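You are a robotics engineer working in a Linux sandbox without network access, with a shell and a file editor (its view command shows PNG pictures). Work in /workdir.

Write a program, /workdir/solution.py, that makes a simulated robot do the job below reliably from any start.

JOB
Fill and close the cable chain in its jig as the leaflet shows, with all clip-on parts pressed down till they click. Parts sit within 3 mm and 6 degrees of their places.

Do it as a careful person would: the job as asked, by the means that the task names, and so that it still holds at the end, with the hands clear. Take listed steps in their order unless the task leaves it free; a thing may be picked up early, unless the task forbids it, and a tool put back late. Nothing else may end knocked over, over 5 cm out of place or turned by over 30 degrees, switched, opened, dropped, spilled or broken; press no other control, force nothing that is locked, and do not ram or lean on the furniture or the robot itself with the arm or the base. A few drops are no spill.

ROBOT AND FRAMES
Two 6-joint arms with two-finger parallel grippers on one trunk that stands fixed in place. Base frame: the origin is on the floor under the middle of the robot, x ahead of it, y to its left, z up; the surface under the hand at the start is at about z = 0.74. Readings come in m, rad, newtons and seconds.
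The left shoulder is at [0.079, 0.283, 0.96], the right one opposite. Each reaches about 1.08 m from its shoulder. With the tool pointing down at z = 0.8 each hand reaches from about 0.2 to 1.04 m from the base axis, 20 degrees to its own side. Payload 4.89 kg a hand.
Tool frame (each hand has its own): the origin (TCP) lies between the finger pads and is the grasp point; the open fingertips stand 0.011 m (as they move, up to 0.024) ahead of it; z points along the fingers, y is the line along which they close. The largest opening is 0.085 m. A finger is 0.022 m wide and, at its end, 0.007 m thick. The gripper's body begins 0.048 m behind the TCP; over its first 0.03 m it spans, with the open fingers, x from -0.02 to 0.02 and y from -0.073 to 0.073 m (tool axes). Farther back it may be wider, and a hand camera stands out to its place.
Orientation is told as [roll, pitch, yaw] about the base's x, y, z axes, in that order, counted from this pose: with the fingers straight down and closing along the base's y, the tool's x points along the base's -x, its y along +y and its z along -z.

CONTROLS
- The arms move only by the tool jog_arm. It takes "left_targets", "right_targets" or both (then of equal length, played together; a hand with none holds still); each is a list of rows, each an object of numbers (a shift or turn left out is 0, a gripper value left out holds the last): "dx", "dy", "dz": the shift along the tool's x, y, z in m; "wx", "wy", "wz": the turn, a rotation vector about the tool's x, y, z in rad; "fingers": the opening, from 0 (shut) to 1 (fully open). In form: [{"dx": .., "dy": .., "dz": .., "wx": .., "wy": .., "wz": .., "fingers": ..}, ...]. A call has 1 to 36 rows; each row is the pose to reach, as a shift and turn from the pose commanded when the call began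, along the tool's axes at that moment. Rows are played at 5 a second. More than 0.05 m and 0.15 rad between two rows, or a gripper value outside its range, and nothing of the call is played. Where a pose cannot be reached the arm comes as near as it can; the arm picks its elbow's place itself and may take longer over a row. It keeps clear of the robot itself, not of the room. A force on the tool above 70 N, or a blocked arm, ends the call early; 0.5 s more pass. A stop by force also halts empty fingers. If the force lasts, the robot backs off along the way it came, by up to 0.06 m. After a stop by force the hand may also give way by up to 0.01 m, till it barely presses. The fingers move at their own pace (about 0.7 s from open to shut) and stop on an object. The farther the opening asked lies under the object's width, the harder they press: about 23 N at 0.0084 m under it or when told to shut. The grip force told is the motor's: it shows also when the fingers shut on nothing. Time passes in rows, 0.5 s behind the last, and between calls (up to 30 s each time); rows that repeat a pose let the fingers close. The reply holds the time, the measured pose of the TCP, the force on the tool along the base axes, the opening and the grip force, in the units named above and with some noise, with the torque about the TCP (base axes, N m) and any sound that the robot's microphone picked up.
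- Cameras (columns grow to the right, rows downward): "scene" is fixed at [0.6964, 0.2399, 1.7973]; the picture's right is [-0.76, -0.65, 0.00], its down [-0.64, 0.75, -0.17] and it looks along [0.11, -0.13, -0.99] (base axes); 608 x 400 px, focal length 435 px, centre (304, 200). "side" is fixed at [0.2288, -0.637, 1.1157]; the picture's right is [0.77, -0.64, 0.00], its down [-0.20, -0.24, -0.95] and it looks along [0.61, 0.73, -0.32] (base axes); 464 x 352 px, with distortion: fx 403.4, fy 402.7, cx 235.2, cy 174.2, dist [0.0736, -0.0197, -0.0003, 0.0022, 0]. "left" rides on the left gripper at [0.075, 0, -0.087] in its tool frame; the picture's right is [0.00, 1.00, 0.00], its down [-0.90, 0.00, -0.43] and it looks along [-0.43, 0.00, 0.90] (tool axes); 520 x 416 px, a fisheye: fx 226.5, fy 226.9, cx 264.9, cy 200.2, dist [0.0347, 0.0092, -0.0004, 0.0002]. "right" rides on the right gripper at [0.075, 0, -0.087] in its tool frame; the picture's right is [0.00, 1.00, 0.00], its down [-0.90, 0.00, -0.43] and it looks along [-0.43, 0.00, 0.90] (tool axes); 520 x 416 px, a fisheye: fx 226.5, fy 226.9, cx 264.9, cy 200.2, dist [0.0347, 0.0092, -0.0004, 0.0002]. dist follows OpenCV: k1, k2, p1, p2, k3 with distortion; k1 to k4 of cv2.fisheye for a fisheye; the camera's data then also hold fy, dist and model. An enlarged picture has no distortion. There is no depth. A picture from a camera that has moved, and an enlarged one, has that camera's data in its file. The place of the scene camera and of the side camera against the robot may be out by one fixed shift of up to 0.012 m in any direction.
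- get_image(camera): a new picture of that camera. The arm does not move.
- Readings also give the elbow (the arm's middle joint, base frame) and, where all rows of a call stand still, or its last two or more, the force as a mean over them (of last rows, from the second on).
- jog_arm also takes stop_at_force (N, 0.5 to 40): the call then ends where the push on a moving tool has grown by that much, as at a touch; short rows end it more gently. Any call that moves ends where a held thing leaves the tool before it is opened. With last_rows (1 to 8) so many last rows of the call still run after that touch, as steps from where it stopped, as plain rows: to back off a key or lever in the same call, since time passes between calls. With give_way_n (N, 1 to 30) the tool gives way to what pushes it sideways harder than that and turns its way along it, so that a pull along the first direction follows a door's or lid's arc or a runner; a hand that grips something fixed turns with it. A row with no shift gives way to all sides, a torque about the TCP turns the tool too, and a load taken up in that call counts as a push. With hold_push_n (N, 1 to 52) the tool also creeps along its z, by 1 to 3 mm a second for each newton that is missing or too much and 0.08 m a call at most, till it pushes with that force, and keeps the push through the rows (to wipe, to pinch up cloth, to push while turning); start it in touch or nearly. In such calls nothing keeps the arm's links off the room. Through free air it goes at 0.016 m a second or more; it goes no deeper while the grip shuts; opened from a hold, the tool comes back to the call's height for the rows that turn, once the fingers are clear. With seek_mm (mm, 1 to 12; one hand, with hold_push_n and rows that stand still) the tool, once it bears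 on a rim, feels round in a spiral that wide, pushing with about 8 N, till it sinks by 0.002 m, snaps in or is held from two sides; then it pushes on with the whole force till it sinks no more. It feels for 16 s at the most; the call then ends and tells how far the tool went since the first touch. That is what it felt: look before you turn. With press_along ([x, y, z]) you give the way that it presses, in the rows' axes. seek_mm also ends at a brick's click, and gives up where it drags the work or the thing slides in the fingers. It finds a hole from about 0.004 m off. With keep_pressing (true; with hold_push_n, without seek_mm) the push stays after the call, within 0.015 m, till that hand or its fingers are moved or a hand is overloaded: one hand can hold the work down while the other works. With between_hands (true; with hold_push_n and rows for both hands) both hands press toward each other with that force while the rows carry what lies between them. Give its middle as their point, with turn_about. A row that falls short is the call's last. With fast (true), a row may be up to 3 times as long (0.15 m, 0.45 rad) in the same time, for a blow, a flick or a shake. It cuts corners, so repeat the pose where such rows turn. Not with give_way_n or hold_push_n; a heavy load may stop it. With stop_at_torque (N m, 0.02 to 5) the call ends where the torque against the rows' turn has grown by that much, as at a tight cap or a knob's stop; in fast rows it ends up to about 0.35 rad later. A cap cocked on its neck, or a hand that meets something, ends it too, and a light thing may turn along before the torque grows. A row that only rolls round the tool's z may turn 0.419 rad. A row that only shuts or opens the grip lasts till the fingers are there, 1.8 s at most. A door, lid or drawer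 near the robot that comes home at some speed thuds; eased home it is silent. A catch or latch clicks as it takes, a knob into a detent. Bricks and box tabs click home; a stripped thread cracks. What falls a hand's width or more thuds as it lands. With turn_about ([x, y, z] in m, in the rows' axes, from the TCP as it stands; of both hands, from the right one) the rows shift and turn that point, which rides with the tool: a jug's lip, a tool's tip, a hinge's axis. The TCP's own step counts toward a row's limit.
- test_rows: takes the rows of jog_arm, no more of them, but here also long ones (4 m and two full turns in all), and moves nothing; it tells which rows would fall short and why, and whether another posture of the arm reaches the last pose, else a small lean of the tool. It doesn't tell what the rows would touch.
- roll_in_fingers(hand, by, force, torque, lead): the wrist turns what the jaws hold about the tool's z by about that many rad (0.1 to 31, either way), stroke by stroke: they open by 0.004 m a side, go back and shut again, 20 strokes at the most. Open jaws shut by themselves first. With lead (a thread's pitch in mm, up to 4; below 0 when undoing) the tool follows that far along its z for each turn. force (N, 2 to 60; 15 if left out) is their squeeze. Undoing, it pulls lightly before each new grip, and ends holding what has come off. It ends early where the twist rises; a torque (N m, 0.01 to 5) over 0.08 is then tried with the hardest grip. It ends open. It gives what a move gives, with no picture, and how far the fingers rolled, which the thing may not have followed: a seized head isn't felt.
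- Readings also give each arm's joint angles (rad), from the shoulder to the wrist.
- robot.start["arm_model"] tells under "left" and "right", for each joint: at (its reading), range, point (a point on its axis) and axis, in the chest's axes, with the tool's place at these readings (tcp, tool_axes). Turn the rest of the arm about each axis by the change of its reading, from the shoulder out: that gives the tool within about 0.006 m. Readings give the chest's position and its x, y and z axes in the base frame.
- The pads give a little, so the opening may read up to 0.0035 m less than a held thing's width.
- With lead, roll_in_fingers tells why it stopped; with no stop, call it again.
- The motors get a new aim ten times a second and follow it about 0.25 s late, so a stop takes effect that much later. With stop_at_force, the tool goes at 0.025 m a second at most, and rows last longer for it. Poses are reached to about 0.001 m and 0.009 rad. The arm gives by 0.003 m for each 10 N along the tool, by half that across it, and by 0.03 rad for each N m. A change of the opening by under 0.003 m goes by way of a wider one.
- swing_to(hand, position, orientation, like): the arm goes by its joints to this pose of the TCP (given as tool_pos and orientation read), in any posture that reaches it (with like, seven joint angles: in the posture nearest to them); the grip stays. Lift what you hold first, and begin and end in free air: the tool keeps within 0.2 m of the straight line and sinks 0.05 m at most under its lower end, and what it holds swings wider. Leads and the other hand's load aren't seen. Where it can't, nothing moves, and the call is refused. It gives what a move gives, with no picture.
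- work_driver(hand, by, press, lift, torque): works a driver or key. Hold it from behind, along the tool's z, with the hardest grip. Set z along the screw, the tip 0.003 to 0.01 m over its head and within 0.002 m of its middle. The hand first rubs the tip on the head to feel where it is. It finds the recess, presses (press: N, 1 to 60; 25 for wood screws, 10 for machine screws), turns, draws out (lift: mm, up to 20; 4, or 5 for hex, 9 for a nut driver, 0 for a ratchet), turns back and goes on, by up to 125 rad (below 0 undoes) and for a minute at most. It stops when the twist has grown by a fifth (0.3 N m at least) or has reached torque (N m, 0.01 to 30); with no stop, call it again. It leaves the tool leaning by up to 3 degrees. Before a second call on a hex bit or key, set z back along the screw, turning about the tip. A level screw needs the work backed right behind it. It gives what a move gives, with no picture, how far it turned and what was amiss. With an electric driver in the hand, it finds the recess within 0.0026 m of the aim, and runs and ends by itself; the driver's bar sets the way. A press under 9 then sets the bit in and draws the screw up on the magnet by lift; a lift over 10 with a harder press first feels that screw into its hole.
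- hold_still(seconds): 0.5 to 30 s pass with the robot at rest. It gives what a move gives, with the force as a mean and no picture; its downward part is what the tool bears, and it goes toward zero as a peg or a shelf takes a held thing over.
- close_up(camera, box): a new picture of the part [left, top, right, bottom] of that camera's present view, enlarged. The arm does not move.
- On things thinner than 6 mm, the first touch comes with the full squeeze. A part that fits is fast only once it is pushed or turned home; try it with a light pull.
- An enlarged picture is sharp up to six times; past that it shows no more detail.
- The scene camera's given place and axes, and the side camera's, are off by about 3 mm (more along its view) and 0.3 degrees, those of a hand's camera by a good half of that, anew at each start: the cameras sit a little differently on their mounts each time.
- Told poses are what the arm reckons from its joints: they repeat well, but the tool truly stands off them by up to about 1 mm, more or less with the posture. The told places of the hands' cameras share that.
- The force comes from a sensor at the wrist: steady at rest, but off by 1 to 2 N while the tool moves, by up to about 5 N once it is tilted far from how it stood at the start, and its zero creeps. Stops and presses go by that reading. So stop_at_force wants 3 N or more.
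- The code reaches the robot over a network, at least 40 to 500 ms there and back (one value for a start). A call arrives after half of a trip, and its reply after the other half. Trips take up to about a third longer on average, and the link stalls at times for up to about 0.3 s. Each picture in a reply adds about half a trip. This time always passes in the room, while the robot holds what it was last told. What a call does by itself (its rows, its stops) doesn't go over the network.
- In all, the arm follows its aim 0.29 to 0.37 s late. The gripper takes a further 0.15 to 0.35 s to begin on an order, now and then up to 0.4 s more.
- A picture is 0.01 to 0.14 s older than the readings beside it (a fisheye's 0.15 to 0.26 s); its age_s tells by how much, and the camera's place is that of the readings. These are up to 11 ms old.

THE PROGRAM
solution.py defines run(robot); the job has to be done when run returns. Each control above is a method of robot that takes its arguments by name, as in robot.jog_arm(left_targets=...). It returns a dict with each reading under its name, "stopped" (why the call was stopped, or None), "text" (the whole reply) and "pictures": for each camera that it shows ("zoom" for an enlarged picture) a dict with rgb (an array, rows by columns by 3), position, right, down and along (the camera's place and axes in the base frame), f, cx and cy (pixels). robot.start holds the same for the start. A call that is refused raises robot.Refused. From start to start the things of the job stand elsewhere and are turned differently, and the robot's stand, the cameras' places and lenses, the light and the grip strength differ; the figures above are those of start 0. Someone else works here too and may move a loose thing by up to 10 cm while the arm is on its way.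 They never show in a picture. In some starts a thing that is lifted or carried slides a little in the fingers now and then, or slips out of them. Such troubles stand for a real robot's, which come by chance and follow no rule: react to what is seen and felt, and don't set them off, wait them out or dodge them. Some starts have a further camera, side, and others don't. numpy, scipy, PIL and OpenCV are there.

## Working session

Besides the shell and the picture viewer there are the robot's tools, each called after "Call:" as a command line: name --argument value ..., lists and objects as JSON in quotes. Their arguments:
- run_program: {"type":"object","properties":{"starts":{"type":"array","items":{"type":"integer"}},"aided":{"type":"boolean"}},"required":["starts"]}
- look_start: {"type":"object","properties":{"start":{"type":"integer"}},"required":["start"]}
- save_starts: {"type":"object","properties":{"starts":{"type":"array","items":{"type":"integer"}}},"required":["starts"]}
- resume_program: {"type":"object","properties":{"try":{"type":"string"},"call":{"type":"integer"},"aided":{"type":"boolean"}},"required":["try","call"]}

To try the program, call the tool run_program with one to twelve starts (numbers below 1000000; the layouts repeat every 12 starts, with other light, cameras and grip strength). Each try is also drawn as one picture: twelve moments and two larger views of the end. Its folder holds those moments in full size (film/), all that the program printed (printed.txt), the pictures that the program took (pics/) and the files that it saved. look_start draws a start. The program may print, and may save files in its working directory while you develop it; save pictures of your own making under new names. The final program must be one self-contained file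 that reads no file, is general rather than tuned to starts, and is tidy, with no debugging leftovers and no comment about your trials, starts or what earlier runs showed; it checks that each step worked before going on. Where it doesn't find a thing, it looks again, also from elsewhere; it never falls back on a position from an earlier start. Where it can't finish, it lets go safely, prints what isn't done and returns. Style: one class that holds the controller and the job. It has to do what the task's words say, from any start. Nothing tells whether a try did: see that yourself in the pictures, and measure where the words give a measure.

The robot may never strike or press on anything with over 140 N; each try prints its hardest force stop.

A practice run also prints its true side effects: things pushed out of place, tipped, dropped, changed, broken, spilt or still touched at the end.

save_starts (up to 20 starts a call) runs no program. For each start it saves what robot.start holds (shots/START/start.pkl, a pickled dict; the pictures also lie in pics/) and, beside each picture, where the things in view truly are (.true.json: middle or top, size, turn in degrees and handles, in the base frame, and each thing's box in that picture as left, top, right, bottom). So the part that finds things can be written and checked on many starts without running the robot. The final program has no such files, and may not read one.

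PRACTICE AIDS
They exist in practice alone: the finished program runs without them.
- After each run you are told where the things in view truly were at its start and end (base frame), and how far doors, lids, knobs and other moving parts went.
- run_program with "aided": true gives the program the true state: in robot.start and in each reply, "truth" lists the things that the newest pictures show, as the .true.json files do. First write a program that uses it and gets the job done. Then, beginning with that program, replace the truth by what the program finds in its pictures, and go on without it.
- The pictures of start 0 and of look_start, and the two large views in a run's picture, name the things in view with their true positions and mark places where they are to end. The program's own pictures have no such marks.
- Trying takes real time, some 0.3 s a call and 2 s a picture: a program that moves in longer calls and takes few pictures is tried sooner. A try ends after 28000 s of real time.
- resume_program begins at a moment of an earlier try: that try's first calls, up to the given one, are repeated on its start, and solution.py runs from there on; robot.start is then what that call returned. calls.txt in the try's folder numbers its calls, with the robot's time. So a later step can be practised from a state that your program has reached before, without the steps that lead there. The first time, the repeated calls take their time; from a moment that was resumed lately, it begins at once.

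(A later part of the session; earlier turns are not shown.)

```bash
cd /workdir && cat src/a_*.py src/b_*.py
```

```text
"""Fill and close the cable chain as its leaflet shows.

Every part has a small solid model. It is found by matching that model's edges in the pictures, gripped in a way
that also suits its seat (by way of the other hand where one grip cannot do both), and pressed home till it clicks.
Lengths are in millimetres, angles in radians, poses are 4 x 4 matrices in the base frame.
"""
from contextlib import suppress
from functools import lru_cache, partial
from itertools import islice, product
from types import SimpleNamespace as Record

import cv2
import numpy as np
from scipy.optimize import least_squares
from scipy.spatial import ConvexHull
from scipy.spatial.transform import Rotation

# ---------------------------------------------------------------- poses

X, Y, Z = np.eye(3)
PI = np.pi


def pose(shift=(0, 0, 0), turn=(0, 0, 0)):
    result = np.eye(4)
    result[:3, :3] = Rotation.from_rotvec(turn).as_matrix()
    result[:3, 3] = shift
    return result


def turned(turn):
    return pose(turn=turn)


def raised(frame, height):
    return pose(height * Z) @ frame


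def turn_of(frame):
    return Rotation.from_matrix(frame[:3, :3]).as_rotvec()


def apply(frame, points):
    return np.asarray(points) @ frame[:3, :3].T + frame[:3, 3]


def length(vectors):
    return np.linalg.norm(vectors, axis=-1)


def unit(vectors):
    return vectors / (length(vectors)[..., None] + 1e-12)


def turn_between(a, b):
    """The shortest turn that takes direction a to direction b."""
    axis = np.cross(a, b)
    return unit(axis) * np.arctan2(length(axis), a @ b)


def turned_about(point, turn):
    return pose(point, turn) @ pose(-np.asarray(point))


def grid(xs, ys, zs):
    return np.stack(np.meshgrid(xs, ys, zs, indexing="ij"), -1).reshape(-1, 3).astype(float)


def span(half, step):
    """Evenly spaced values from about -half to half, with 0 among them."""
    count = int(half / step + 1e-6)
    return np.arange(-count, count + 1) * step


def ramp(values, zero, one):
    return np.clip((values - zero) / (one - zero), 0, 1)


inv = np.linalg.inv

# ---------------------------------------------------------------- shapes made of convex solids

DEEP = 2.5  # an overlap of two things that no error of measurement explains


def box(xs, ys, zs):
    return grid(xs, ys, zs)


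def prism(axis, ends, outline):
    return np.array([np.insert(np.array(corner, float), axis, end) for end in ends for corner in outline])


def mirrored(axis, solids):
    return solids + [solid * (1 - 2 * np.eye(3)[axis]) for solid in solids]


def both_halves(outline):
    return outline + [(-a, b) for a, b in outline]


def faces_and_edges(corners):
    """The planes of a convex solid, and its edges as (start, end, one normal, other normal)."""
    hull = ConvexHull(corners)
    edges = []
    for a, neighbours in enumerate(hull.neighbors):
        for opposite, b in enumerate(neighbours):
            if a < b and hull.equations[a, :3] @ hull.equations[b, :3] < 0.9999:
                ends = corners[np.delete(hull.simplices[a], opposite)]
                edges.append((*ends, hull.equations[a, :3], hull.equations[b, :3]))
    return np.unique(hull.equations.round(5) + 0.0, axis=0), edges


def depth_outside(shape, points):
    """About how far each point lies outside the shape; below zero inside."""
    return np.maximum.reduceat(shape.planes[:, :3] @ points.T + shape.planes[:, 3:], shape.firsts).min(0)


def make_shape(solids, spacing=1.0):
    """A shape holds its solids' planes, and points spread along those edges that lie in the open."""
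    described = [faces_and_edges(solid) for solid in solids]
    corners = np.vstack(solids)
    low, high = corners.min(0), corners.max(0)
    shape = Record(solids=solids, corners=corners, low=low, high=high, middle=(low + high) / 2, spacing=spacing,
                   radius=length(high - low) / 2, planes=np.vstack([planes for planes, _ in described]),
                   firsts=np.cumsum([0] + [len(planes) for planes, _ in described[:-1]]))
    samples = []
    for start, end, one, other in (edge for _, edges in described for edge in edges):
        count = max(1, round(length(end - start) / spacing))
        along = start + np.outer((np.arange(count) + 0.5) / count, end - start)
        samples.append(np.stack(np.broadcast_arrays(along, unit(end - start), one, other)))
    points, tangents, one, other = np.concatenate(samples, axis=1)
    cosine = (one * other).sum(1)[:, None]
    covered = [depth_outside(shape, points + 0.03 * a - 0.1 * unit(b - a * cosine)) < 0
               for a, b in ((one, other), (other, one))]
    shape.outer = ~covered[0] & ~covered[1]
    hollow = (covered[0] != covered[1]) & (depth_outside(shape, points + 0.1 * (one + other)) < 0)
    keep = shape.outer | hollow
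    shape.points, shape.tangents, shape.outer = points[keep], tangents[keep], shape.outer[keep]
    shape.normals = np.stack([one[keep], other[keep]])
    shape.sharp = cosine[keep, 0] < 0.8
    return shape


def some_edges(shape, keep):
    """The same shape with only some of its edge points."""
    chosen = {name: getattr(shape, name)[keep] for name in ("points", "tangents", "outer", "sharp")}
    return Record(**{**vars(shape), **chosen, "normals": shape.normals[:, keep]})


def thing(shape, frame):
    return Record(shape=shape, pose=frame)


def middle(item):
    return apply(item.pose, item.shape.middle)


def lowest(item):
    return apply(item.pose, item.shape.corners)[:, 2].min()


def highest(item):
    return apply(item.pose, item.shape.corners)[:, 2].max()


def gap(item, others, most=6.0):
    """The narrowest gap between a thing and the others, as far as it is under `most`."""
    for other in others:
        if length(middle(item) - middle(other)) < item.shape.radius + other.shape.radius + most:
            for a, b in ((item, other), (other, item)):
                points = apply(inv(b.pose) @ a.pose, a.shape.points)
                near = ((points > b.shape.low - most) & (points < b.shape.high + most)).all(1)
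                if near.any():
                    most = min(most, depth_outside(b.shape, points[near]).min())
                if most < -DEEP:
                    return most
    return most


def clear_height(items, others, margin):
    """How far above their poses the things must stop, coming from above, to keep that margin from the others."""
    for height in range(60, -1, -1):
        if any(gap(thing(item.shape, raised(item.pose, height)), others, margin) < margin for item in items):
            return height + 1
    return 0


def in_sight(points, eye, blockers):
    """Which of the points have a free line to the eye."""
    free = np.ones(len(points), bool)
    rays = unit(eye - points)
    for blocker in blockers:
        shape, back = blocker.shape, inv(blocker.pose)
        near = free & (length(np.cross(middle(blocker) - points, rays)) < shape.radius)
        if near.any():
            start = shape.planes[:, :3] @ apply(back, points[near]).T + shape.planes[:, 3:] + 0.02
            fall = start - (shape.planes @ np.append(apply(back, eye), 1))[:, None] - 0.02
            crossing = start / np.where(fall == 0, 1e-9, fall)
            enters = np.maximum.reduceat(np.where(fall >= 0, crossing, 0), shape.firsts)
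            leaves = np.minimum.reduceat(np.where(fall < 0, crossing, 1), shape.firsts)
            free[near] = ~(np.maximum(enters, 0) < np.minimum(leaves, 1)).any(0)
    return free


# ---------------------------------------------------------------- the things of the job
# As a part sits in the chain, its x runs along the chain, its y across it and its z up from its underside.

TABLE = 740.0
PLATE = 8.0
CABLE_RADIUS = {"orange cable": 7.0, "green cable": 5.0, "grey cable": 6.0}
CABLE_HALF = 186.0


def rod(axis, ends, radius, at=(0, 0), sides=24):
    angles = np.arange(sides) * 2 * PI / sides
    return prism(axis, ends, np.array(at) + radius * np.c_[np.cos(angles), np.sin(angles)])


def chain_solids():
    bar = prism(1, (-37, 37), both_halves([(7, 0), (7, 3), (6, 4)]))
    ribs = mirrored(1, [prism(0, (-6, 6), [(4.5, 4), (5.3, 4), (6.6, 8), (5.9, 8)])])
    arc = np.linspace(-PI / 2, PI / 2, 9)
    tongue = prism(1, (37, 41), [(125, 0), (125, 36), *zip(133 + 18 * np.cos(arc), 18 + 18 * np.sin(arc))])
    crests = [np.vstack([box((a, b), (37, 45.5), (36, 39)), box((a + 1.4, b - 1.4), (38, 44.5), (42,))])
              for a, b in ((10.4, 39.6), (60.4, 89.6), (110.4, 125))]
    side = [box((-125, 125), (37, 45.5), (0, 36)), *mirrored(0, [tongue, *crests])]
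    side += [rib + (x, 13, 0) for x in (-100, 0, 100) for rib in ribs]
    return [bar + x * X for x in span(100, 50)] + mirrored(1, side)


def plate_solids():
    stops = [box((107.5, 117.5), (21, 35), (0, 3)), box((85, 110), (46, 54), (0, 8))]
    return [box((-204.5, 204.5), (-59.5, 59.5), (-PLATE, 0)), *mirrored(0, mirrored(1, stops))]


def tray_solids():
    socket = [box((-7, 7), (-9, 9), (-2.4, 3.6)), *mirrored(1, [box((-7, 7), (4.8, 7.3), (3.6, 6.6))])]
    cheeks = mirrored(0, mirrored(1, [box((3.3, 5.8), (21.5, 33.5), (0, 13))]))
    holders = [apply(spot, solid) for kind, spot in TRAY_SPOTS for solid in (cheeks if kind == "comb" else socket)]
    return [box((-141, 141), (-62, 62), (0, PLATE)), box((16, 24), (20, 44), (PLATE, 19)), *holders]


def cable_rack_solids():
    post = [box((85, 97), (-46, 46), (6, 16))]
    for y, radius in zip((-32, 0, 32), CABLE_RADIUS.values()):
        post += [cheek + y * Y for cheek in mirrored(1, [box((85, 97), (radius + 0.8, radius + 3.8), (16, 24))])]
    return [box((-104, 104), (-48, 48), (0, 6)), *mirrored(0, post)]


def bracket_solids():
    rib = [box((2.9, 5.4), (37, 41.5), (4, 26)), prism(1, (37, 41.5), [(2.9, 26), (5.4, 26), (6.6, 30), (4.8, 30)])]
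    side = [box((-28, 0), (41.5, 45.5), (1.5, 36.5)), box((0, 28), (41.5, 45.5), (0, 36.5)),
            rod(2, (4, 4.15), 4.2, (21.5, 28)), *(solid + 7 * X for solid in mirrored(0, rib))]
    return [box((0, 28), (-41.5, 41.5), (0, 4)), *mirrored(1, side)]


def separator_solids():
    return [prism(1, (-1.6, 1.6), both_halves([(10, 7.6), (10, 32), (8.5, 35)])),
            prism(0, (-11, 11), both_halves([(4, 3.6), (4, 5.6), (2.7, 7.6)])),
            *mirrored(0, [prism(1, (-4, 4), [(7.3, 3.6), (7.3, 2.6), (9, 0), (11, 0), (11, 3.6)])])]


def comb_solids():
    teeth = [prism(0, (-2.5, 2.5), both_halves([(4.85, 2.5), (4.85, 32), (2.8, 36)])) + 13 * Y,
             prism(0, (-2.5, 2.5), [(34.2, 2.5), (34.2, 32), (36.2, 36), (41, 36), (41, 2.5)])]
    return [box((-2.5, 2.5), (-41, 41), (0, 2.5)), *mirrored(1, teeth)]


def crossbar_solids():
    end = [prism(0, (-8, 8), [(33.7, 7), (36.7, 7), (36.7, 2.5), (35.2, 0), (33.7, 0)]),
           box((-5, 5), (38.3, 41.5), (12, 12.15))]
    return [np.vstack([box((-9.9, 9.9), (-45.5, 45.5), (7, 11)), box((-9.1, 9.1), (-44.7, 44.7), (12,))]),
            *mirrored(1, end)]


TRAY_SPOTS = [("separator", pose((x, y, 10.4), PI / 2 * Z)) for x in (-28.5, -68.5, -108.5) for y in (-32, 32)]
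TRAY_SPOTS += [("comb", pose((90, y, PLATE), PI / 2 * Z)) for y in (-45, -1)]

SHAPES = {
    "chain": make_shape(chain_solids(), 2.0),
    "plate": make_shape(plate_solids(), 3.0),
    "leaflet": make_shape([prism(0, (-245, 245), [(-6, -PLATE), (195, -PLATE), (195, 260)])], 8.0),
    "tray": make_shape(tray_solids(), 2.0),
    "bar rack": make_shape([box((-127, 127), (-57.5, 57.5), (0, PLATE)),
                            *mirrored(1, [box((-123, 123), (18.5, 26.5), (PLATE, 19))])], 2.0),
    "cable rack": make_shape(cable_rack_solids(), 2.0),
    "separator": make_shape(separator_solids()),
    "black bracket": make_shape(bracket_solids()),
    "blue bracket": make_shape(bracket_solids()),
    "comb": make_shape(comb_solids()),
    "crossbar": make_shape(crossbar_solids()),
    "marker": make_shape([box((-11, 11), (-7.7, 7.7), (10, 19)), *mirrored(1, [box((-11, 11), (4.6, 7.7), (0, 10))])]),
    **{kind: make_shape([rod(0, (-CABLE_HALF, CABLE_HALF), radius)], 4.0) for kind, radius in CABLE_RADIUS.items()},
}

FIXTURES = ("chain", "plate", "tray", "bar rack", "cable rack")
ONE_WAY = ("tray", "black bracket", "blue bracket")  # all else looks the same after half a turn
USUAL_HEIGHT = {"chain": PLATE, **dict.fromkeys(CABLE_RADIUS, 16.0)}
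SEARCH_ORDER = ("chain", *CABLE_RADIUS, "cable rack", "blue bracket", "marker", "tray", "black bracket", "crossbar",
                "bar rack", "comb", "separator")

# The leaflet's steps in their order: each part with its seat in the chain's frame (x toward the moving end,
# y away from the robot, z up from the jig's plate).
STEPS = [
    [("separator", pose((x, y, 0.4))) for x in (-100, 0, 100) for y in (13, -13)],
    [("black bracket", pose((-153.5, 0, 0), PI * Z)), ("blue bracket", pose((153.5, 0, 0)))],
    [("comb", pose((x, 0, 4))) for x in (-160.5, 160.5)],
    [(kind, pose((0, y, 6.5 + CABLE_RADIUS[kind]))) for kind, y in zip(CABLE_RADIUS, (26, 0, -26))],
    [("crossbar", pose((x, 0, 29))) for x in span(100, 50)],
    [("marker", pose((-25, -41.25, 32)))],
]
SEAT_OF = dict(sum(STEPS, []))

# Where the pads can bear on a part: the axis along which they close, the middle between them and their distance.
BRACKET_FACES = [(1, -43.5, 4.0), (1, 43.5, 4.0), (2, 2, 4.0)]
GRIP_FACES = {
    "separator": [(1, 0, 3.2), (0, 0, 20.0), (0, 0, 22.0)],
    "black bracket": BRACKET_FACES,
    "blue bracket": BRACKET_FACES,
    "comb": [(0, 0, 5.0), (1, 0, 35.7), (1, -13, 9.7), (1, 13, 9.7)],
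    "crossbar": [(0, 0, 19.8), (2, 9.5, 5.0)],
    "marker": [(1, 0, 15.4), (0, 0, 22.0)],
    **{kind: [(1, 0, 2 * radius)] for kind, radius in CABLE_RADIUS.items()},
}

# Where a fingertip presses each clip-on part home.
PRESS_POINTS = {"separator": (0, 0, 35), "black bracket": (12, 0, 4), "blue bracket": (12, 0, 4), "comb": (0, 13, 36),
                "crossbar": (0, 0, 12), "marker": (0, 0, 19)}

# ---------------------------------------------------------------- the hand

HANDS = ("left", "right")
OTHER = {"left": "right", "right": "left"}
SIDE = {"left": 1, "right": -1}
FULL_OPENING = 85.0
FINGERS_DOWN = turned(PI * Y)
CAMERA = pose((75, 0, -87), -0.444 * Y) @ turned(PI / 2 * Z)


def tip_lead(opening):
    """How far the fingertips stand ahead of the TCP: they swing on an arc."""
    return np.sqrt(57.5 ** 2 - (opening / 2 - 5.7) ** 2) - 33.3


def pad_solids(opening):
    tip, arc = tip_lead(opening), np.linspace(0, PI / 2, 4)
    outline = both_halves([(11, tip - 37.5), *zip(7 + 4 * np.cos(arc), tip - 4 + 4 * np.sin(arc))])
    return mirrored(1, [prism(1, (opening / 2, opening / 2 + 6.6), outline)])


@lru_cache(None)
def hand_shape(opening, with_camera=True):
    """The room that the gripper takes up."""
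    tip, y = tip_lead(opening), opening / 2
    knuckle = box((-14, 14), (y + 1, y + 30), (tip - 45,))
    finger = [box((-11, 11), (y, y + 8), (tip - 37.5, tip)),
              np.vstack([box((-7.5, 7.5), (y + 6, y + 10.8), (tip - 5.5,)), box((-14, 14), (y + 1,), (tip - 38,)), knuckle]),
              np.vstack([knuckle, box((-20, 20), (6, 64 + y / 4), (-60 - (42.5 - y) / 4, -82))])]
    body = [box((-20, 20), (-42, 42), (-102, -48)), box((-38, 38), (-38, 38), (-200, -97)),
            box((-57, -30), (-20, 20), (-120, -82))]
    camera = [prism(1, (-15, 15), [(62, -93), (90, -81), (102, -105), (38, -128)])]
    return make_shape(mirrored(1, finger) + body + camera * with_camera, 2.5)
```

```bash
cd /workdir && cat src/d_arm.py
```

```text
# ---------------------------------------------------------------- the arms

WRIST_TO_TCP, WRIST_LINK, WRIST_OFFSET, ARM_LENGTH = 242.0, 100.0, 134.0, 817.0


def posture(shoulder, tools):
    """How the arm stands for each tool pose: its wrist's roll, and its strain, which is infinite out of reach."""
    side, pointing = np.sign(shoulder[1]), tools[..., :3, 2]
    wrist = tools[..., :3, 3] - WRIST_TO_TCP * pointing
    out = wrist - shoulder
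    heading = np.arctan2(out[..., 1], out[..., 0])
    heading = heading + side * np.arcsin(WRIST_OFFSET / np.maximum(length(out[..., :2]), WRIST_OFFSET))
    lateral = np.stack([-np.sin(heading), np.cos(heading), 0 * heading], -1)
    normal = np.cross(pointing, lateral)
    hinge = unit(normal)
    knuckle = wrist - WRIST_LINK * hinge + side * WRIST_OFFSET * lateral
    spare = ARM_LENGTH - length(knuckle - shoulder)
    roll = np.arctan2((hinge * tools[..., :3, 1]).sum(-1), -(hinge * tools[..., :3, 0]).sum(-1))
    possible = ((spare > 8) & (spare < 520) & (abs(roll) < 2.9) & (length(normal) > 0.4)
                & (np.cross(hinge, lateral)[..., 2] > -0.2) & (hinge[..., 2] > -0.85)
                & (np.minimum(wrist[..., 2], knuckle[..., 2]) > TABLE + 125))
    steepness = tools[..., 2, :3] @ unit(CAMERA[:3, 3])
    strain = ramp(spare, 40, 0) ** 2 + 0.04 * roll ** 2 + 4 * (1 + pointing[..., 2]) + ramp(steepness, 0.65, 0.1)
    return Record(roll=roll, wrist=wrist, strain=np.where(possible, strain, np.inf))


def viewpoint(point, distance, lean, yaw=0.0):
    """The tool pose whose camera sees the point past the fingertips."""
    return pose(point, lean) @ turned(yaw * Z) @ FINGERS_DOWN @ pose(-distance * Z, 0.1 * Y) @ pose(-CAMERA[:3, 3])


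def line(start, end, step=45.0):
    """Poses from start to end, close enough to be rows."""
    shift, turn = end[:3, 3] - start[:3, 3], turn_of(inv(start) @ end)
    count = int(max(length(shift) / step, length(turn) / 0.12)) + 1
    return [pose(share * shift) @ start @ turned(share * turn) for share in np.arange(1, count + 1) / count]


def sweep(shoulder, start, end, outline, ceiling):
    """Rows from above start to above end that unwind the wrist and keep the outline's points over the ceiling."""
    ends = posture(shoulder, np.array([start, end]))
    first, last = (np.r_[turn_between(-Z, frame[:3, 2]), wrist[:2], frame[2, 3], roll]
                   for frame, wrist, roll in zip((start, end), ends.wrist, ends.roll))
    path, effort = [], [0.0]
    for values in np.linspace(first, last, 300):
        frame = pose(values[3:6], values[:3]) @ FINGERS_DOWN
        frame[:2, 3] += WRIST_TO_TCP * frame[:2, 2]
        frame = frame @ turned((values[6] - posture(shoulder, frame).roll) * Z)
        path.append(raised(frame, max(0, ceiling - apply(frame, outline)[:, 2].min())))
    for a, b in zip(path, path[1:]):
        effort.append(effort[-1] + max(length(b[:3, 3] - a[:3, 3]) / 38, length(turn_of(inv(a) @ b)) / 0.11))
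    marks = np.linspace(0, effort[-1], int(effort[-1]) + 2)[:-1]
    return [path[index] for index in np.searchsorted(effort, marks)] + path[-1:]


# ---------------------------------------------------------------- ways to grip


def variants(kind, frame):
    """The poses in which a part looks the same as in this one."""
    frames = [frame]
    if kind in CABLE_RADIUS:
        frames = [frame @ turned((np.arctan2(-frame[2, 1], frame[2, 2]) + roll) * X) for roll in span(1.0, 0.08)]
    return frames if kind in ONE_WAY else frames + [frame @ turned(PI * Z) for frame in frames]


def same_way(item, frame):
    """Of the poses that look like this one, that which points the way the thing does."""
    return max(variants(item.kind, frame), key=lambda variant: variant[:3, 0] @ item.pose[:3, 0])


def contact_patch(shape, axis, mid, width):
    """Points, one for each square millimetre, midway between the faces that the pads bear on."""
    ranges = [centre + span(size / 2, 1.0) for centre, size in zip(shape.middle + 0.01, shape.high - shape.low)]
    ranges[axis] = [mid]
    points, across = grid(*ranges), (width / 2 - 0.2) * np.eye(3)[axis]
    return points[(depth_outside(shape, points + across) < 0) & (depth_outside(shape, points - across) < 0)]


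def collect(shape, found, give):
    """Grips as columns: the tool's pose in the part's frame, the width and depth held, and how poor the hold is.

    `give` tells by how much the fingers may close beyond that width.
    """
    poses, widths, depths, costs = (np.array(column) for column in zip(*found))

    @lru_cache(None)
    def fits_round(index, play):
        return all(gap(thing(hand_shape(widths[index] + wider), poses[index]), [thing(shape, pose())], 2) > room
                   for wider, room in ((1, 0.1), (play, 1.5)))

    return Record(poses=poses, widths=widths, depths=depths, costs=costs - costs.min(), give=give, fits_round=fits_round)


@lru_cache(None)
def grips(kind):
    """All the ways to hold a part with the pads flat on its faces."""
    shape, found = SHAPES[kind], []
    for axis, mid, width in GRIP_FACES[kind]:
        patch, closing = contact_patch(shape, axis, mid, width), np.eye(3)[axis]
        for angle in span(0.8, PI / 12) if kind in CABLE_RADIUS else np.arange(24) * PI / 12:
            ahead = apply(turned(angle * closing), X if axis == 2 else -Z)
            axes = np.c_[np.cross(closing, ahead), closing, ahead]
            xs, _, zs = (patch @ axes).T
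            for x in (xs.min() + xs.max()) / 2 + span(np.ptp(xs) / 2 + 2, max(4, np.ptp(xs) / 24)):
                under = abs(xs - x) < 10.5
                for depth in (2.5, 4, 6, 8, 10.5, 13, 16, 20) if under.any() else ():
                    tip = zs[under].min() + depth
                    touched = patch[under & (zs < tip - 1.4)]
                    if len(touched) >= 6:
                        frame = pose(axes @ (x, mid, tip - tip_lead(width)))
                        frame[:3, :3] = axes
                        lever = length((touched.mean(0) - PRESS_POINTS.get(kind, 0))[:2])
                        cost = 40 / len(touched) + 0.02 * lever + 0.015 * depth + ramp(depth, 6, 0)
                        found += [(frame @ turned(roll * Z), width, depth, cost) for roll in (0, PI)]
    return collect(shape, found, 3)


def rough_grips(part):
    """Ways to pinch a part askew as it lies, good enough to bring it out of a tight or distant place."""
    found = []
    for yaw, pitch, roll in product(np.arange(24) * PI / 12, span(0.8, 0.26), span(0.25, 0.25)):
        frame = inv(part.pose) @ pose(middle(part), yaw * Z) @ FINGERS_DOWN @ turned((roll, pitch, 0))
        points = apply(inv(frame), part.shape.points)
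        for x in span(min(np.ptp(points[:, 0]) / 2 - 3, 36), max(4, part.shape.radius / 5)):
            _, ys, zs = points[abs(points[:, 0] - x) < 12].T
            top = max(zs[ys < ys.min() + 2].min(), zs[ys > ys.max() - 2].min())
            width = np.ceil(np.ptp(ys))
            for depth in (2.5, 4, 7) if width < 55 else ():
                cost = 0.06 * width + 0.06 * abs(x) + 5 * abs(roll) + 3 * ramp(depth, 7, 0)
                found.append((frame @ pose((x, ys.min() + width / 2, top + depth - tip_lead(width))), width, depth, cost))
    return collect(part.shape, found, 8) if found else grips(part.kind)


def site(shoulders, kind, holds, frames, obstacles, plays, misses=()):
    """What it takes to hold a part in one of these poses. Tool poses like those that missed it count as dearer.

    `bounds` has the least cost for each hand and grip; `way` works one out, with the room the fingers need.
    """
    frames = np.array([variant for frame in frames for variant in variants(kind, frame)])
    tools = frames[:, None] @ holds.poses
    height = tools[..., 2, 3] - TABLE
    for width in set(holds.widths):
        chosen = holds.widths == width
        height[:, chosen] += (tools[:, chosen, 2, :3] @ hand_shape(width + plays[0]).corners.T).min(2)
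    risk = np.where(height > 0.3, ramp(height, 4, 0) ** 2, np.inf)
    for miss in misses:
        risk += 2 * ramp(length((tools - miss)[..., :3, 3]) + 40 * length((tools - miss)[..., :3, 2]), 25, 5)
    strains = {hand: posture(shoulders[hand], tools).strain + risk for hand in HANDS}

    @lru_cache(None)
    def way(hand, index):
        best, width, costs = Record(cost=np.inf), holds.widths[index], strains[hand][:, index]
        for variant in np.argsort(costs)[:6]:
            if costs[variant] >= best.cost or not holds.fits_round(index, plays[0]):
                break
            tool = tools[variant, index]
            shut = gap(thing(hand_shape(width), tool), obstacles, 4)
            for play in plays if shut > 0.5 else ():
                cost = costs[variant] + 0.08 * (plays[0] - play)
                if cost < best.cost and holds.fits_round(index, play):
                    room = gap(thing(hand_shape(width + play), tool), obstacles, shut)
                    cost += 1.5 * ramp(room, 4, 0) ** 2
                    if room > 0.5 and cost < best.cost:
                        best = Record(cost=cost, hand=hand, tool=tool, pose=frames[variant], grip=holds.poses[index],
                                      width=width, opening=width + play, depth=holds.depths[index], give=holds.give,
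                                      hold=holds.costs[index])
        return best

    return Record(bounds={hand: strains[hand].min(0) for hand in HANDS}, way=way, holds=holds)


def plan_carry(here, there):
    """The best grip that both takes a part up here and puts it down there, or None."""
    bounds = np.array([here.holds.costs + here.bounds[hand] + 1.5 * there.bounds[hand] for hand in HANDS])
    best, patience = Record(cost=np.inf), 200
    for side, index in zip(*np.unravel_index(np.argsort(bounds, axis=None), bounds.shape)):
        if bounds[side, index] >= best.cost or patience == 0:
            break
        put = there.way(HANDS[side], index)
        take = here.way(HANDS[side], index) if put.cost < np.inf else put
        cost = here.holds.costs[index] + take.cost + 1.5 * put.cost
        if cost < best.cost:
            best = Record(cost=cost, take=take, put=put, meeting=None)
        patience -= best.cost < np.inf
    return best if best.cost < np.inf else None


def some_ways(place, hand, count=120):
    """A varied choice of the ways in which the hand can hold the part there."""
    bounds = place.bounds[hand] + place.holds.costs
    order = np.argsort(bounds + np.random.default_rng(0).uniform(0, 3, len(bounds)))[:np.isfinite(bounds).sum()]
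    return list(islice((way for way in map(partial(place.way, hand), order) if way.cost < np.inf), count))


def plan_handover(shoulders, spot, ceiling, here, there):
    """The best pair of grips, and a pose over the spot in which the part passes from one to the other, or None."""
    meetings = np.array([pose((*spot[:2], ceiling + height), turn) for height in (30, 70, 110)
                         for turn in Rotation.random(700, random_state=0).as_rotvec()])
    pairs = [(take, put) for hand in HANDS for take, put in product(some_ways(here, hand), some_ways(there, OTHER[hand]))]

    def guess(pair):
        tips, cosine = [apply(way.grip, 15 * Z) for way in pair], pair[0].grip[:3, 2] @ pair[1].grip[:3, 2]
        crowding = ramp(length(tips[0] - tips[1]), 45, 10) + ramp(cosine, 0, 0.7) + 3 * ramp(cosine, -0.45, -0.7)
        return sum(way.cost + way.hold for way in pair) + 4 * crowding

    best = Record(cost=np.inf)
    for take, put in sorted(pairs, key=guess)[:400]:
        giver, taker = ([thing(hand_shape(way.width + play), way.grip @ pose(-back * Z))
                         for play, back in ((0, 0), (8, 0), (8, 15), (8, 35))] for way in (take, put))
        room = min(gap(giver[0], taker, 12), gap(taker[0], giver, 12))
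        if room > 2.5:
            strain, apart = 0, 0
            for way in (take, put):
                tools = meetings @ way.grip
                arm = posture(shoulders[way.hand], tools)
                low = (tools[:, 2, :3] @ hand_shape(way.opening).corners.T).min(1) + tools[:, 2, 3]
                strain = strain + np.where(low > ceiling, arm.strain, np.inf)
                apart = apart + SIDE[way.hand] * arm.wrist[:, 1]
            strain = np.where(apart > 260, 0.3 * strain + (meetings[:, 2, 3] - ceiling - apart) / 400, np.inf)
            cost = take.cost + take.hold + put.cost + put.hold + 3 * ramp(room, 12, 0) ** 2 + strain.min()
            if cost < best.cost:
                best = Record(cost=cost, take=take, put=put, meeting=meetings[strain.argmin()])
    return best if best.cost < np.inf else None
```

```bash
cd /workdir && sed -n 1,360p src/f_job.py
```

```text
# ---------------------------------------------------------------- the controller and the job

TAKE_PLAYS = (12, 7, 3.5)  # how much wider than a part the fingers open, the roomiest first
PUT_PLAYS = (5, 3.5)
ALIGNED = (8, 8, 8, 0.003, 0.003, 0.005)
LOCAL = (3, 3, 1.0, 0.004, 0.004, 0.008)
SEATED = (1.5, 1.5, 1.0, 0.01, 0.01, 0.02)
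IN_HAND = (2.5, 0.4, 2.5, 0.015, 0.06, 0.015)
SLID = (5, 0.6, 5, 0.015, 0.15, 0.015)
SEEK = [(0, 0), (0, 0), (0, 0.7), (0, -0.7), (1, 0), (-1, 0), (0, 1.5), (0, -1.5)]
CHAIN_GRIP = pose((25, -41.25, 30)) @ FINGERS_DOWN @ pose(-tip_lead(8.5) * Z)


class ChainFitter:
    """Drives both arms through the leaflet's steps. A step that goes wrong raises RuntimeError and is tried anew."""

    def __init__(self, robot):
        self.robot = robot
        self.readings = start = robot.start
        self.shoulders = {hand: 1000 * (np.array(start["arm_model"][hand]["point"][0]) @ np.array(start["chest axes"])
                                        + start["chest position"]) for hand in HANDS}
        self.mounts = {"scene": camera_pose(start["pictures"]["scene"]), **dict.fromkeys(HANDS, CAMERA)}
        kinds = (*FIXTURES, *(kind for step in STEPS for kind, _ in step))
        self.things = [Record(kind=kind, shape=SHAPES[kind], pose=None, loose=kind not in FIXTURES, checked=False,
                              trail=[], routes=[], misses=[]) for kind in kinds]
        self.chain, self.plate = self.things[:2]
        self.held = dict.fromkeys(HANDS)
        self.clicked, self.presses = False, 0  # of the part in work
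        self.views = []

    # ---- what is known

    def tool(self, hand):
        turn = Rotation.from_euler("xyz", self.readings[hand + "_orientation"]).as_rotvec()
        return pose(1000 * np.array(self.readings[hand + "_tool_pos"]), turn) @ FINGERS_DOWN

    def carrier(self, camera):
        return self.tool(camera) if camera in HANDS else pose()

    def opening(self, hand):
        return 1000 * self.readings[hand + "_width"]

    def gripper(self, hand, with_camera=True):
        return thing(hand_shape(round(self.opening(hand)), with_camera), self.tool(hand))

    def others(self, *left_out):
        """The things whose places are known, without those named and those in a hand."""
        left_out += tuple(hold.part for hold in self.held.values() if hold)
        return [item for item in self.things if item.pose is not None and not any(item is out for out in left_out)]

    def obstacles(self, part):
        """What a hand must keep clear of at a part. The leaflet leans back behind the cables, and behind any part."""
        foot = max(236, *apply(inv(self.chain.pose) @ part.pose, part.shape.corners) @ (0, 1, -0.75) + 3)
        return [*self.others(part), thing(SHAPES["leaflet"], self.chain.pose @ pose(foot * Y))]

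    def ceiling(self):
        """The level over which hands and parts travel."""
        return max([TABLE + 52, *map(highest, self.others())]) + 28

    def place(self, item, frame):
        """Note a thing's pose, and the poses that follow from it."""
        if item is self.chain:
            self.plate.pose = frame
        if item.kind == "tray" and item.pose is None:
            parts = [part for part in self.things if part.kind in ("separator", "comb")]
            for part, (_, spot) in zip(parts, TRAY_SPOTS):
                part.pose = frame @ spot if part.pose is None else part.pose
        item.pose = frame

    # ---- moving

    def jog(self, hand, rows, **options):
        """Play rows; tells whether they ran to their end."""
        self.readings = self.robot.jog_arm(**{hand + "_targets": rows}, **options)
        sounds = [text for text in self.readings["text"].splitlines() if text.startswith("heard")]
        self.clicked |= any("snap" in sound or "click" in sound for sound in sounds)
        hold = self.held[hand]
        if hold:
            part, before = hold.part, middle(hold.part)
            part.pose = self.tool(hand) @ inv(hold.grip)
            if self.opening(hand) < 1.2 or "left the tool" in (self.readings["stopped"] or ""):
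                self.held[hand] = None
                part.trail = list(np.linspace(middle(part), before, int(length(middle(part) - before) / 120 + 1.6)))
                part.pose = None
                raise RuntimeError(f"the {part.kind} slipped out of the fingers")
        return not self.readings["stopped"]

    def follow(self, hand, path, **options):
        start, path = self.tool(hand), path + path[-1:]
        for first in range(0, len(path), 36):
            steps = [inv(start) @ frame for frame in path[first:first + 36]]
            rows = [dict(zip(("dx", "dy", "dz", "wx", "wy", "wz"), np.r_[step[:3, 3] / 1000, turn_of(step)].tolist()))
                    for step in steps]
            if not self.jog(hand, rows, **options):
                return False
            start = start @ steps[-1]
        return True

    def creep(self, hand, force, *legs):
        """Go through the legs, each a goal and a step, till that force is felt; tells whether the way was free."""
        path = [self.tool(hand)]
        for goal, step in legs:
            path += line(path[-1], goal, step)
        return self.follow(hand, path[1:], stop_at_force=force)

    def come_to_rest(self, hand):
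        for _ in range(4):
            before = self.tool(hand)
            self.jog(hand, [{"dz": 0.0}])
            if length(turn_of(inv(before) @ self.tool(hand))) < 0.005:
                return

    def set_fingers(self, hand, opening):
        row = {"fingers": min(1.0, float(opening) / FULL_OPENING)}
        for _ in range(3):
            if self.jog(hand, [row, row]):
                return

    def travel(self, hand, goal):
        """Bring a hand to the goal or, where that lies among the things, straight above it."""
        if not self.held[OTHER[hand]] and not np.allclose(goal, self.parking(hand)):
            self.park(OTHER[hand])
        outline, hold = self.gripper(hand).shape.corners, self.held[hand]
        if hold:
            outline = np.vstack([outline, apply(inv(hold.grip), hold.part.shape.corners)])
        for _ in range(2):
            over = sweep(self.shoulders[hand], self.tool(hand), goal, outline, self.ceiling())
            if self.follow(hand, line(self.tool(hand), over[0], 20) + over):
                return self.come_to_rest(hand)
        raise RuntimeError(f"the {hand} arm was stopped on its way: {self.readings['stopped']}")

    def parking(self, hand):
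        return pose((450, 550 * SIDE[hand], 1000)) @ FINGERS_DOWN

    def park(self, hand):
        if length(turn_of(inv(self.tool(hand)) @ self.parking(hand))) > 0.1 or length(
                self.tool(hand)[:3, 3] - self.parking(hand)[:3, 3]) > 20:
            self.travel(hand, self.parking(hand))

    # ---- looking

    def view_of(self, camera, picture):
        hands = [self.gripper(hand, with_camera=False) for hand in HANDS]
        return make_view(camera, picture, self.carrier(camera) @ self.mounts[camera], hands)

    def look(self, camera, point, radius):
        """An enlarged view of what lies within the radius round a point."""
        lens = self.robot.start["pictures"][camera]
        size = np.array(lens["rgb"].shape[1::-1])
        local = apply(inv(self.carrier(camera) @ self.mounts[camera]), point)
        if lens.get("model") == "fisheye":
            centre = unit(local[:2]) * np.arctan2(length(local[:2]), local[2])
            half = np.full(2, np.arctan2(radius, length(local)))
        else:
            centre, half = local[:2] / local[2], radius / local[2] * size / size[1]
        centre = np.clip(lens["f"] * centre + (lens["cx"], lens["cy"]), 0, size)
        corners = np.clip([centre - lens["f"] * half, centre + lens["f"] * half], 0, size).round().astype(int)
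        return self.view_of(camera, self.robot.close_up(camera=camera, box=corners.ravel().tolist())["pictures"]["zoom"])

    def go_and_look(self, point, radius, earlier=(), item=None):
        """Take a free hand's camera to where it sees the point well, from another side than the earlier views."""
        free = [hand for hand in HANDS if not self.held[hand]]
        busy = [self.gripper(hand) for hand in HANDS if self.held[hand]]
        leans = [lean for lean in grid(span(0.9, 0.15), span(0.9, 0.15), [0]) if length(lean) < 0.95]
        tools = np.array([viewpoint(point, max(380 if busy else 240, 1.7 * radius), lean) for lean in leans])
        eyes, bodies = (tools @ CAMERA)[:, :3, 3], [thing(hand_shape(FULL_OPENING), tool) for tool in tools]
        costs = np.array([0.0 if lowest(body) > self.ceiling() else 50.0 for body in bodies])
        for view in earlier:
            apart = unit(eyes - point) - unit(view.eye - point)
            if item and item.kind in CABLE_RADIUS:
                apart = apart @ item.pose[:3, :3] * (0.8, 1.6, 1.6)
            costs += 8 * ramp(length(apart), 0.62, 0)
        if item:
            marks = apply(item.pose, inner_points(item.shape, 40))
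            marks = marks[length(marks - point) < radius]
            near = busy + [other for other in self.others(item) if gap(item, [other], 60) < 60]
            costs += [3 * (1 - in_sight(marks, eye, near).mean()) for eye in eyes]
        for holder in busy:
            beside = SIDE[free[0]] * ((tools - holder.pose) @ pose(-WRIST_TO_TCP * Z))[:, 1, 3] > 260
            costs += np.where(beside & [gap(body, busy, 70) >= 70 for body in bodies], 0, np.inf)
        costs = np.array([costs + 0.5 * posture(self.shoulders[hand], tools).strain
                          + length(tools[:, :3, 3] - self.tool(hand)[:3, 3]) / 600 for hand in free])
        if not np.isfinite(costs.min()):
            raise RuntimeError("no hand can look there")
        side, index = np.unravel_index(costs.argmin(), costs.shape)
        self.travel(free[side], tools[index])
        return self.look(free[side], point, radius)

    def two_views(self, point, radius, earlier=(), item=None):
        first = self.go_and_look(point, radius, earlier, item)
        return [first, self.go_and_look(point, radius, [first], item)]

    def overviews(self):
        """Wide views of the table: first the scene camera's, then ones from the hands."""
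        for hand in HANDS:
            self.park(hand)
        yield "scene", self.view_of("scene", self.robot.get_image(camera="scene")["pictures"]["scene"])
        for y in (450, 150, -150, -450):
            view = self.go_and_look(np.array([830, y, TABLE]), 280)
            yield view.camera, view

    def survey(self, wanted, tumbled=False, false_spots=()):
        """Search the table for the wanted things; those not found stay without a pose."""
        table = grid(np.arange(590, 1110, 2.5), span(720, 2.5), [TABLE])
        for camera, wide in self.overviews():
            for item in sorted(wanted, key=lambda item: SEARCH_ORDER.index(item.kind)):
                if item.pose is not None:
                    continue
                spots, known, best = table, self.others(), Record(quality=0.0)
                cables = [middle(other) for other in known if other.kind in CABLE_RADIUS]
                if item.kind == "cable rack" and cables:
                    spots = spots[length(spots - np.median(cables, axis=0)) < 40]
                for false_spot in false_spots:
                    spots = spots[length(spots - false_spot) > 35]
                for spot in likely_spots(item, wide, known, spots, tumbled):
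                    view = self.look(camera, spot, item.shape.radius + 50)
                    best = max(best, match(item, [view], known, spot, 20, tumbled), key=lambda found: found.quality)
                    if best.quality > 0.75:
                        break
                if best.quality > 0.5:
                    self.place(item, best.pose)
            if all(item.pose is not None for item in wanted):
                return

    def find_chain(self):
        """Measure the chain from all round. Those views, and one of each hand's pads, also set the cameras right."""
        chain = self.chain
        self.survey([chain])
        if chain.pose is None:
            raise RuntimeError("the chain is nowhere to be seen")
        views, sightings = [self.look("scene", middle(chain), 190)], []
        for hand in HANDS:
            self.set_fingers(hand, FULL_OPENING)
            pads = Record(kind="pads", shape=make_shape(pad_solids(self.opening(hand))), pose=self.tool(hand))
            view = self.look(hand, pads.pose[:3, 3], 61)
            view.hands = []
            starts = [pose(shift) @ pads.pose for shift in grid(*[(-3.6, -1.2, 1.2, 3.6)] * 3)]
            sightings.append((view, pads, best_of(refit(pads, [view], [], 2, ALIGNED, frame=start) for start in starts)))
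            for lean, yaw in ((-0.35 * Y, -1.4), ((0.5, -0.3, 0), -0.4), ((-0.5, -0.3, 0), 0.4), (-0.35 * Y, 1.4)):
                tool = viewpoint(middle(chain), 270, lean, yaw)
                if np.isfinite(posture(self.shoulders[hand], tool).strain):
                    self.travel(hand, tool)
                    views.append(self.look(hand, middle(chain), 175))
        for view in views:
            rough = same_way(chain, match(chain, [view], [], middle(chain), 24, False).pose)
            seen = refit(chain, [view], [], 6, ALIGNED, frame=rough)
            sightings.append((view, chain, refit(chain, [view], [], 2, FREE, frame=seen.pose)))
        sightings = [sighting for sighting in sightings if sighting[2].quality > 0.55]
        if len(sightings) < 5:
            raise RuntimeError("the chain does not look as the leaflet shows it")
        moves = reconcile(sightings, chain)
        self.mounts = {camera: mount @ moves[camera] for camera, mount in self.mounts.items()}
        self.place(chain, min(variants("chain", chain.pose @ moves["chain"]), key=lambda frame: frame[1, 0]))

    def inspect(self, part, earlier=()):
        """Measure a part near its noted place, and its neighbours, from two sides. Returns what was found."""
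        centre = middle(part)
        if part.kind in CABLE_RADIUS:
            self.views = [view for end in (-0.9, 0.9)
                          for view in self.two_views(apply(part.pose, end * CABLE_HALF * X), 100, (), part)]
            return match_cable(part, self.views, [other for other in self.others(part) if not other.loose])
        views = self.views = self.two_views(centre, 100, earlier, part)
        for other in self.others(part):
            in_view = length(middle(other) - centre) < 85 or other.shape.radius > 100
            if not other.checked and other.kind in SEARCH_ORDER[1:] and in_view and gap(part, [other], 55) < 55:
                if other.loose and other.shape.radius < 100:
                    found = match(other, views, self.others(other, part), middle(other), 10, False)
                else:
                    found = refit(other, views, self.others(other), 5, FLAT)
                if found.quality > 0.55:
                    other.pose, other.checked = found.pose, other.loose
        return match(part, views, self.others(part), centre, 20, True)

    def guesses(self, part):
        """Poses in which a lost part may lie: along the way that it went or in the chain, then all over the table."""
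        if part.kind in CABLE_RADIUS:
            part.trail = []
            yield raised(self.chain.pose, 15)
        for spot in part.trail:
            part.pose, spot = None, np.r_[spot[:2], TABLE + 15]
            views = self.views = self.two_views(spot, part.shape.radius + 105)
            found = match_widely(part, views, self.others(), spot)
            if found.quality > 0.45:
                yield found.pose
        false_spots = []
        for _ in range(3):
            part.pose = None
            self.survey([part], True, false_spots)
            if part.pose is None:
                return
            false_spots.append(middle(part))
            yield part.pose

    def locate(self, part):
        """Find a part exactly, also if it is no longer where it was."""
        best = Record(quality=0.0)
        if part.pose is not None:
            part.trail = part.trail or [middle(part)]
            best = self.inspect(part)
        if best.quality < 0.6:
            for number, guess in enumerate(self.guesses(part)):
                part.pose = guess
                best = max(best, self.inspect(part, self.views), key=lambda found: found.quality)
                if best.quality > 0.66 - 0.04 * number:
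                    break
        part.checked = best.quality > 0.5
        part.pose = best.pose if part.checked else None
        if not part.checked:
            raise RuntimeError(f"the {part.kind} is nowhere to be seen")

    # ---- handling

    def close_on(self, part, way):
        force = np.array(self.readings[way.hand + "_ft_force"])
        self.set_fingers(way.hand, 0)
        jammed = length((self.readings[way.hand + "_ft_force"] - force)[:2]) > 9 and not self.held[OTHER[way.hand]]
        if jammed or not max(1.2, way.width - way.give) < self.opening(way.hand) < way.width + 2:
            self.set_fingers(way.hand, way.opening)
            raise RuntimeError(f"the fingers did not close on the {part.kind} as they should")
        grip = way.grip @ pose((inv(part.pose @ way.grip) @ self.tool(way.hand))[:3, 3] * (1, 0, 1))
        self.held[way.hand], part.trail = Record(part=part, grip=grip, planned=grip, quality=0.45), []

    def take(self, part, way):
        hand = way.hand
        self.travel(hand, way.tool)
        self.set_fingers(hand, way.opening)
        if not self.creep(hand, 6, (raised(way.tool, 24), 5)):
            raise RuntimeError(f"something is in the way above the {part.kind}")
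        view = self.look(hand, apply(way.tool, 20 * Z), min(part.shape.radius + 25, 90))
        seen = refit(part, [view], self.others(part), 3, (1, 1, 0.3, 0.003, 0.003, 0.01), frame=way.pose)
        if seen.quality < 0.35:
            raise RuntimeError(f"the {part.kind} is no longer where it was")
        part.pose, tool = seen.pose, seen.pose @ way.grip
        deeper = 2.0 if way.depth < 5 else 0.5
        self.creep(hand, 4, (raised(tool, 22), 1), (raised(tool, 5), 4), (raised(tool, -deeper), 1.2))
        if self.tool(hand)[2, 3] > tool[2, 3] + 2.5:
            raise RuntimeError(f"the fingers met something on their way down to the {part.kind}")
        self.close_on(part, way)
        if not self.creep(hand, 15, (raised(self.tool(hand), 16), 4)):
            raise RuntimeError(f"the {part.kind} does not come free")

    def release(self, hand, opening):
        self.held[hand] = None
        self.set_fingers(hand, opening)

    def withdraw(self, hand):
        self.creep(hand, 25, (raised(self.tool(hand), 24), 5))

    def check_hold(self, hand):
        """Refine how the part lies in the fingers with the hand's own camera. Returns the view and how well it fits."""
        hold, tool = self.held[hand], self.tool(hand)
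        view = self.look(hand, apply(tool, 45 * Z), 100)
        seen = refit(hold.part, [view], self.others(), 3, IN_HAND, tool[:3, :3], tool @ inv(hold.planned))
        if seen.quality > min(hold.quality, 0.6):
            hold.part.pose, hold.grip, hold.quality = seen.pose, inv(seen.pose) @ tool, seen.quality
        return view, seen.quality

    def review_hold(self, hand, own_view):
        """Let the other hand look, too, whether the part has slid or swung between the pads."""
        hold, tool, known = self.held[hand], self.tool(hand), self.others()
```

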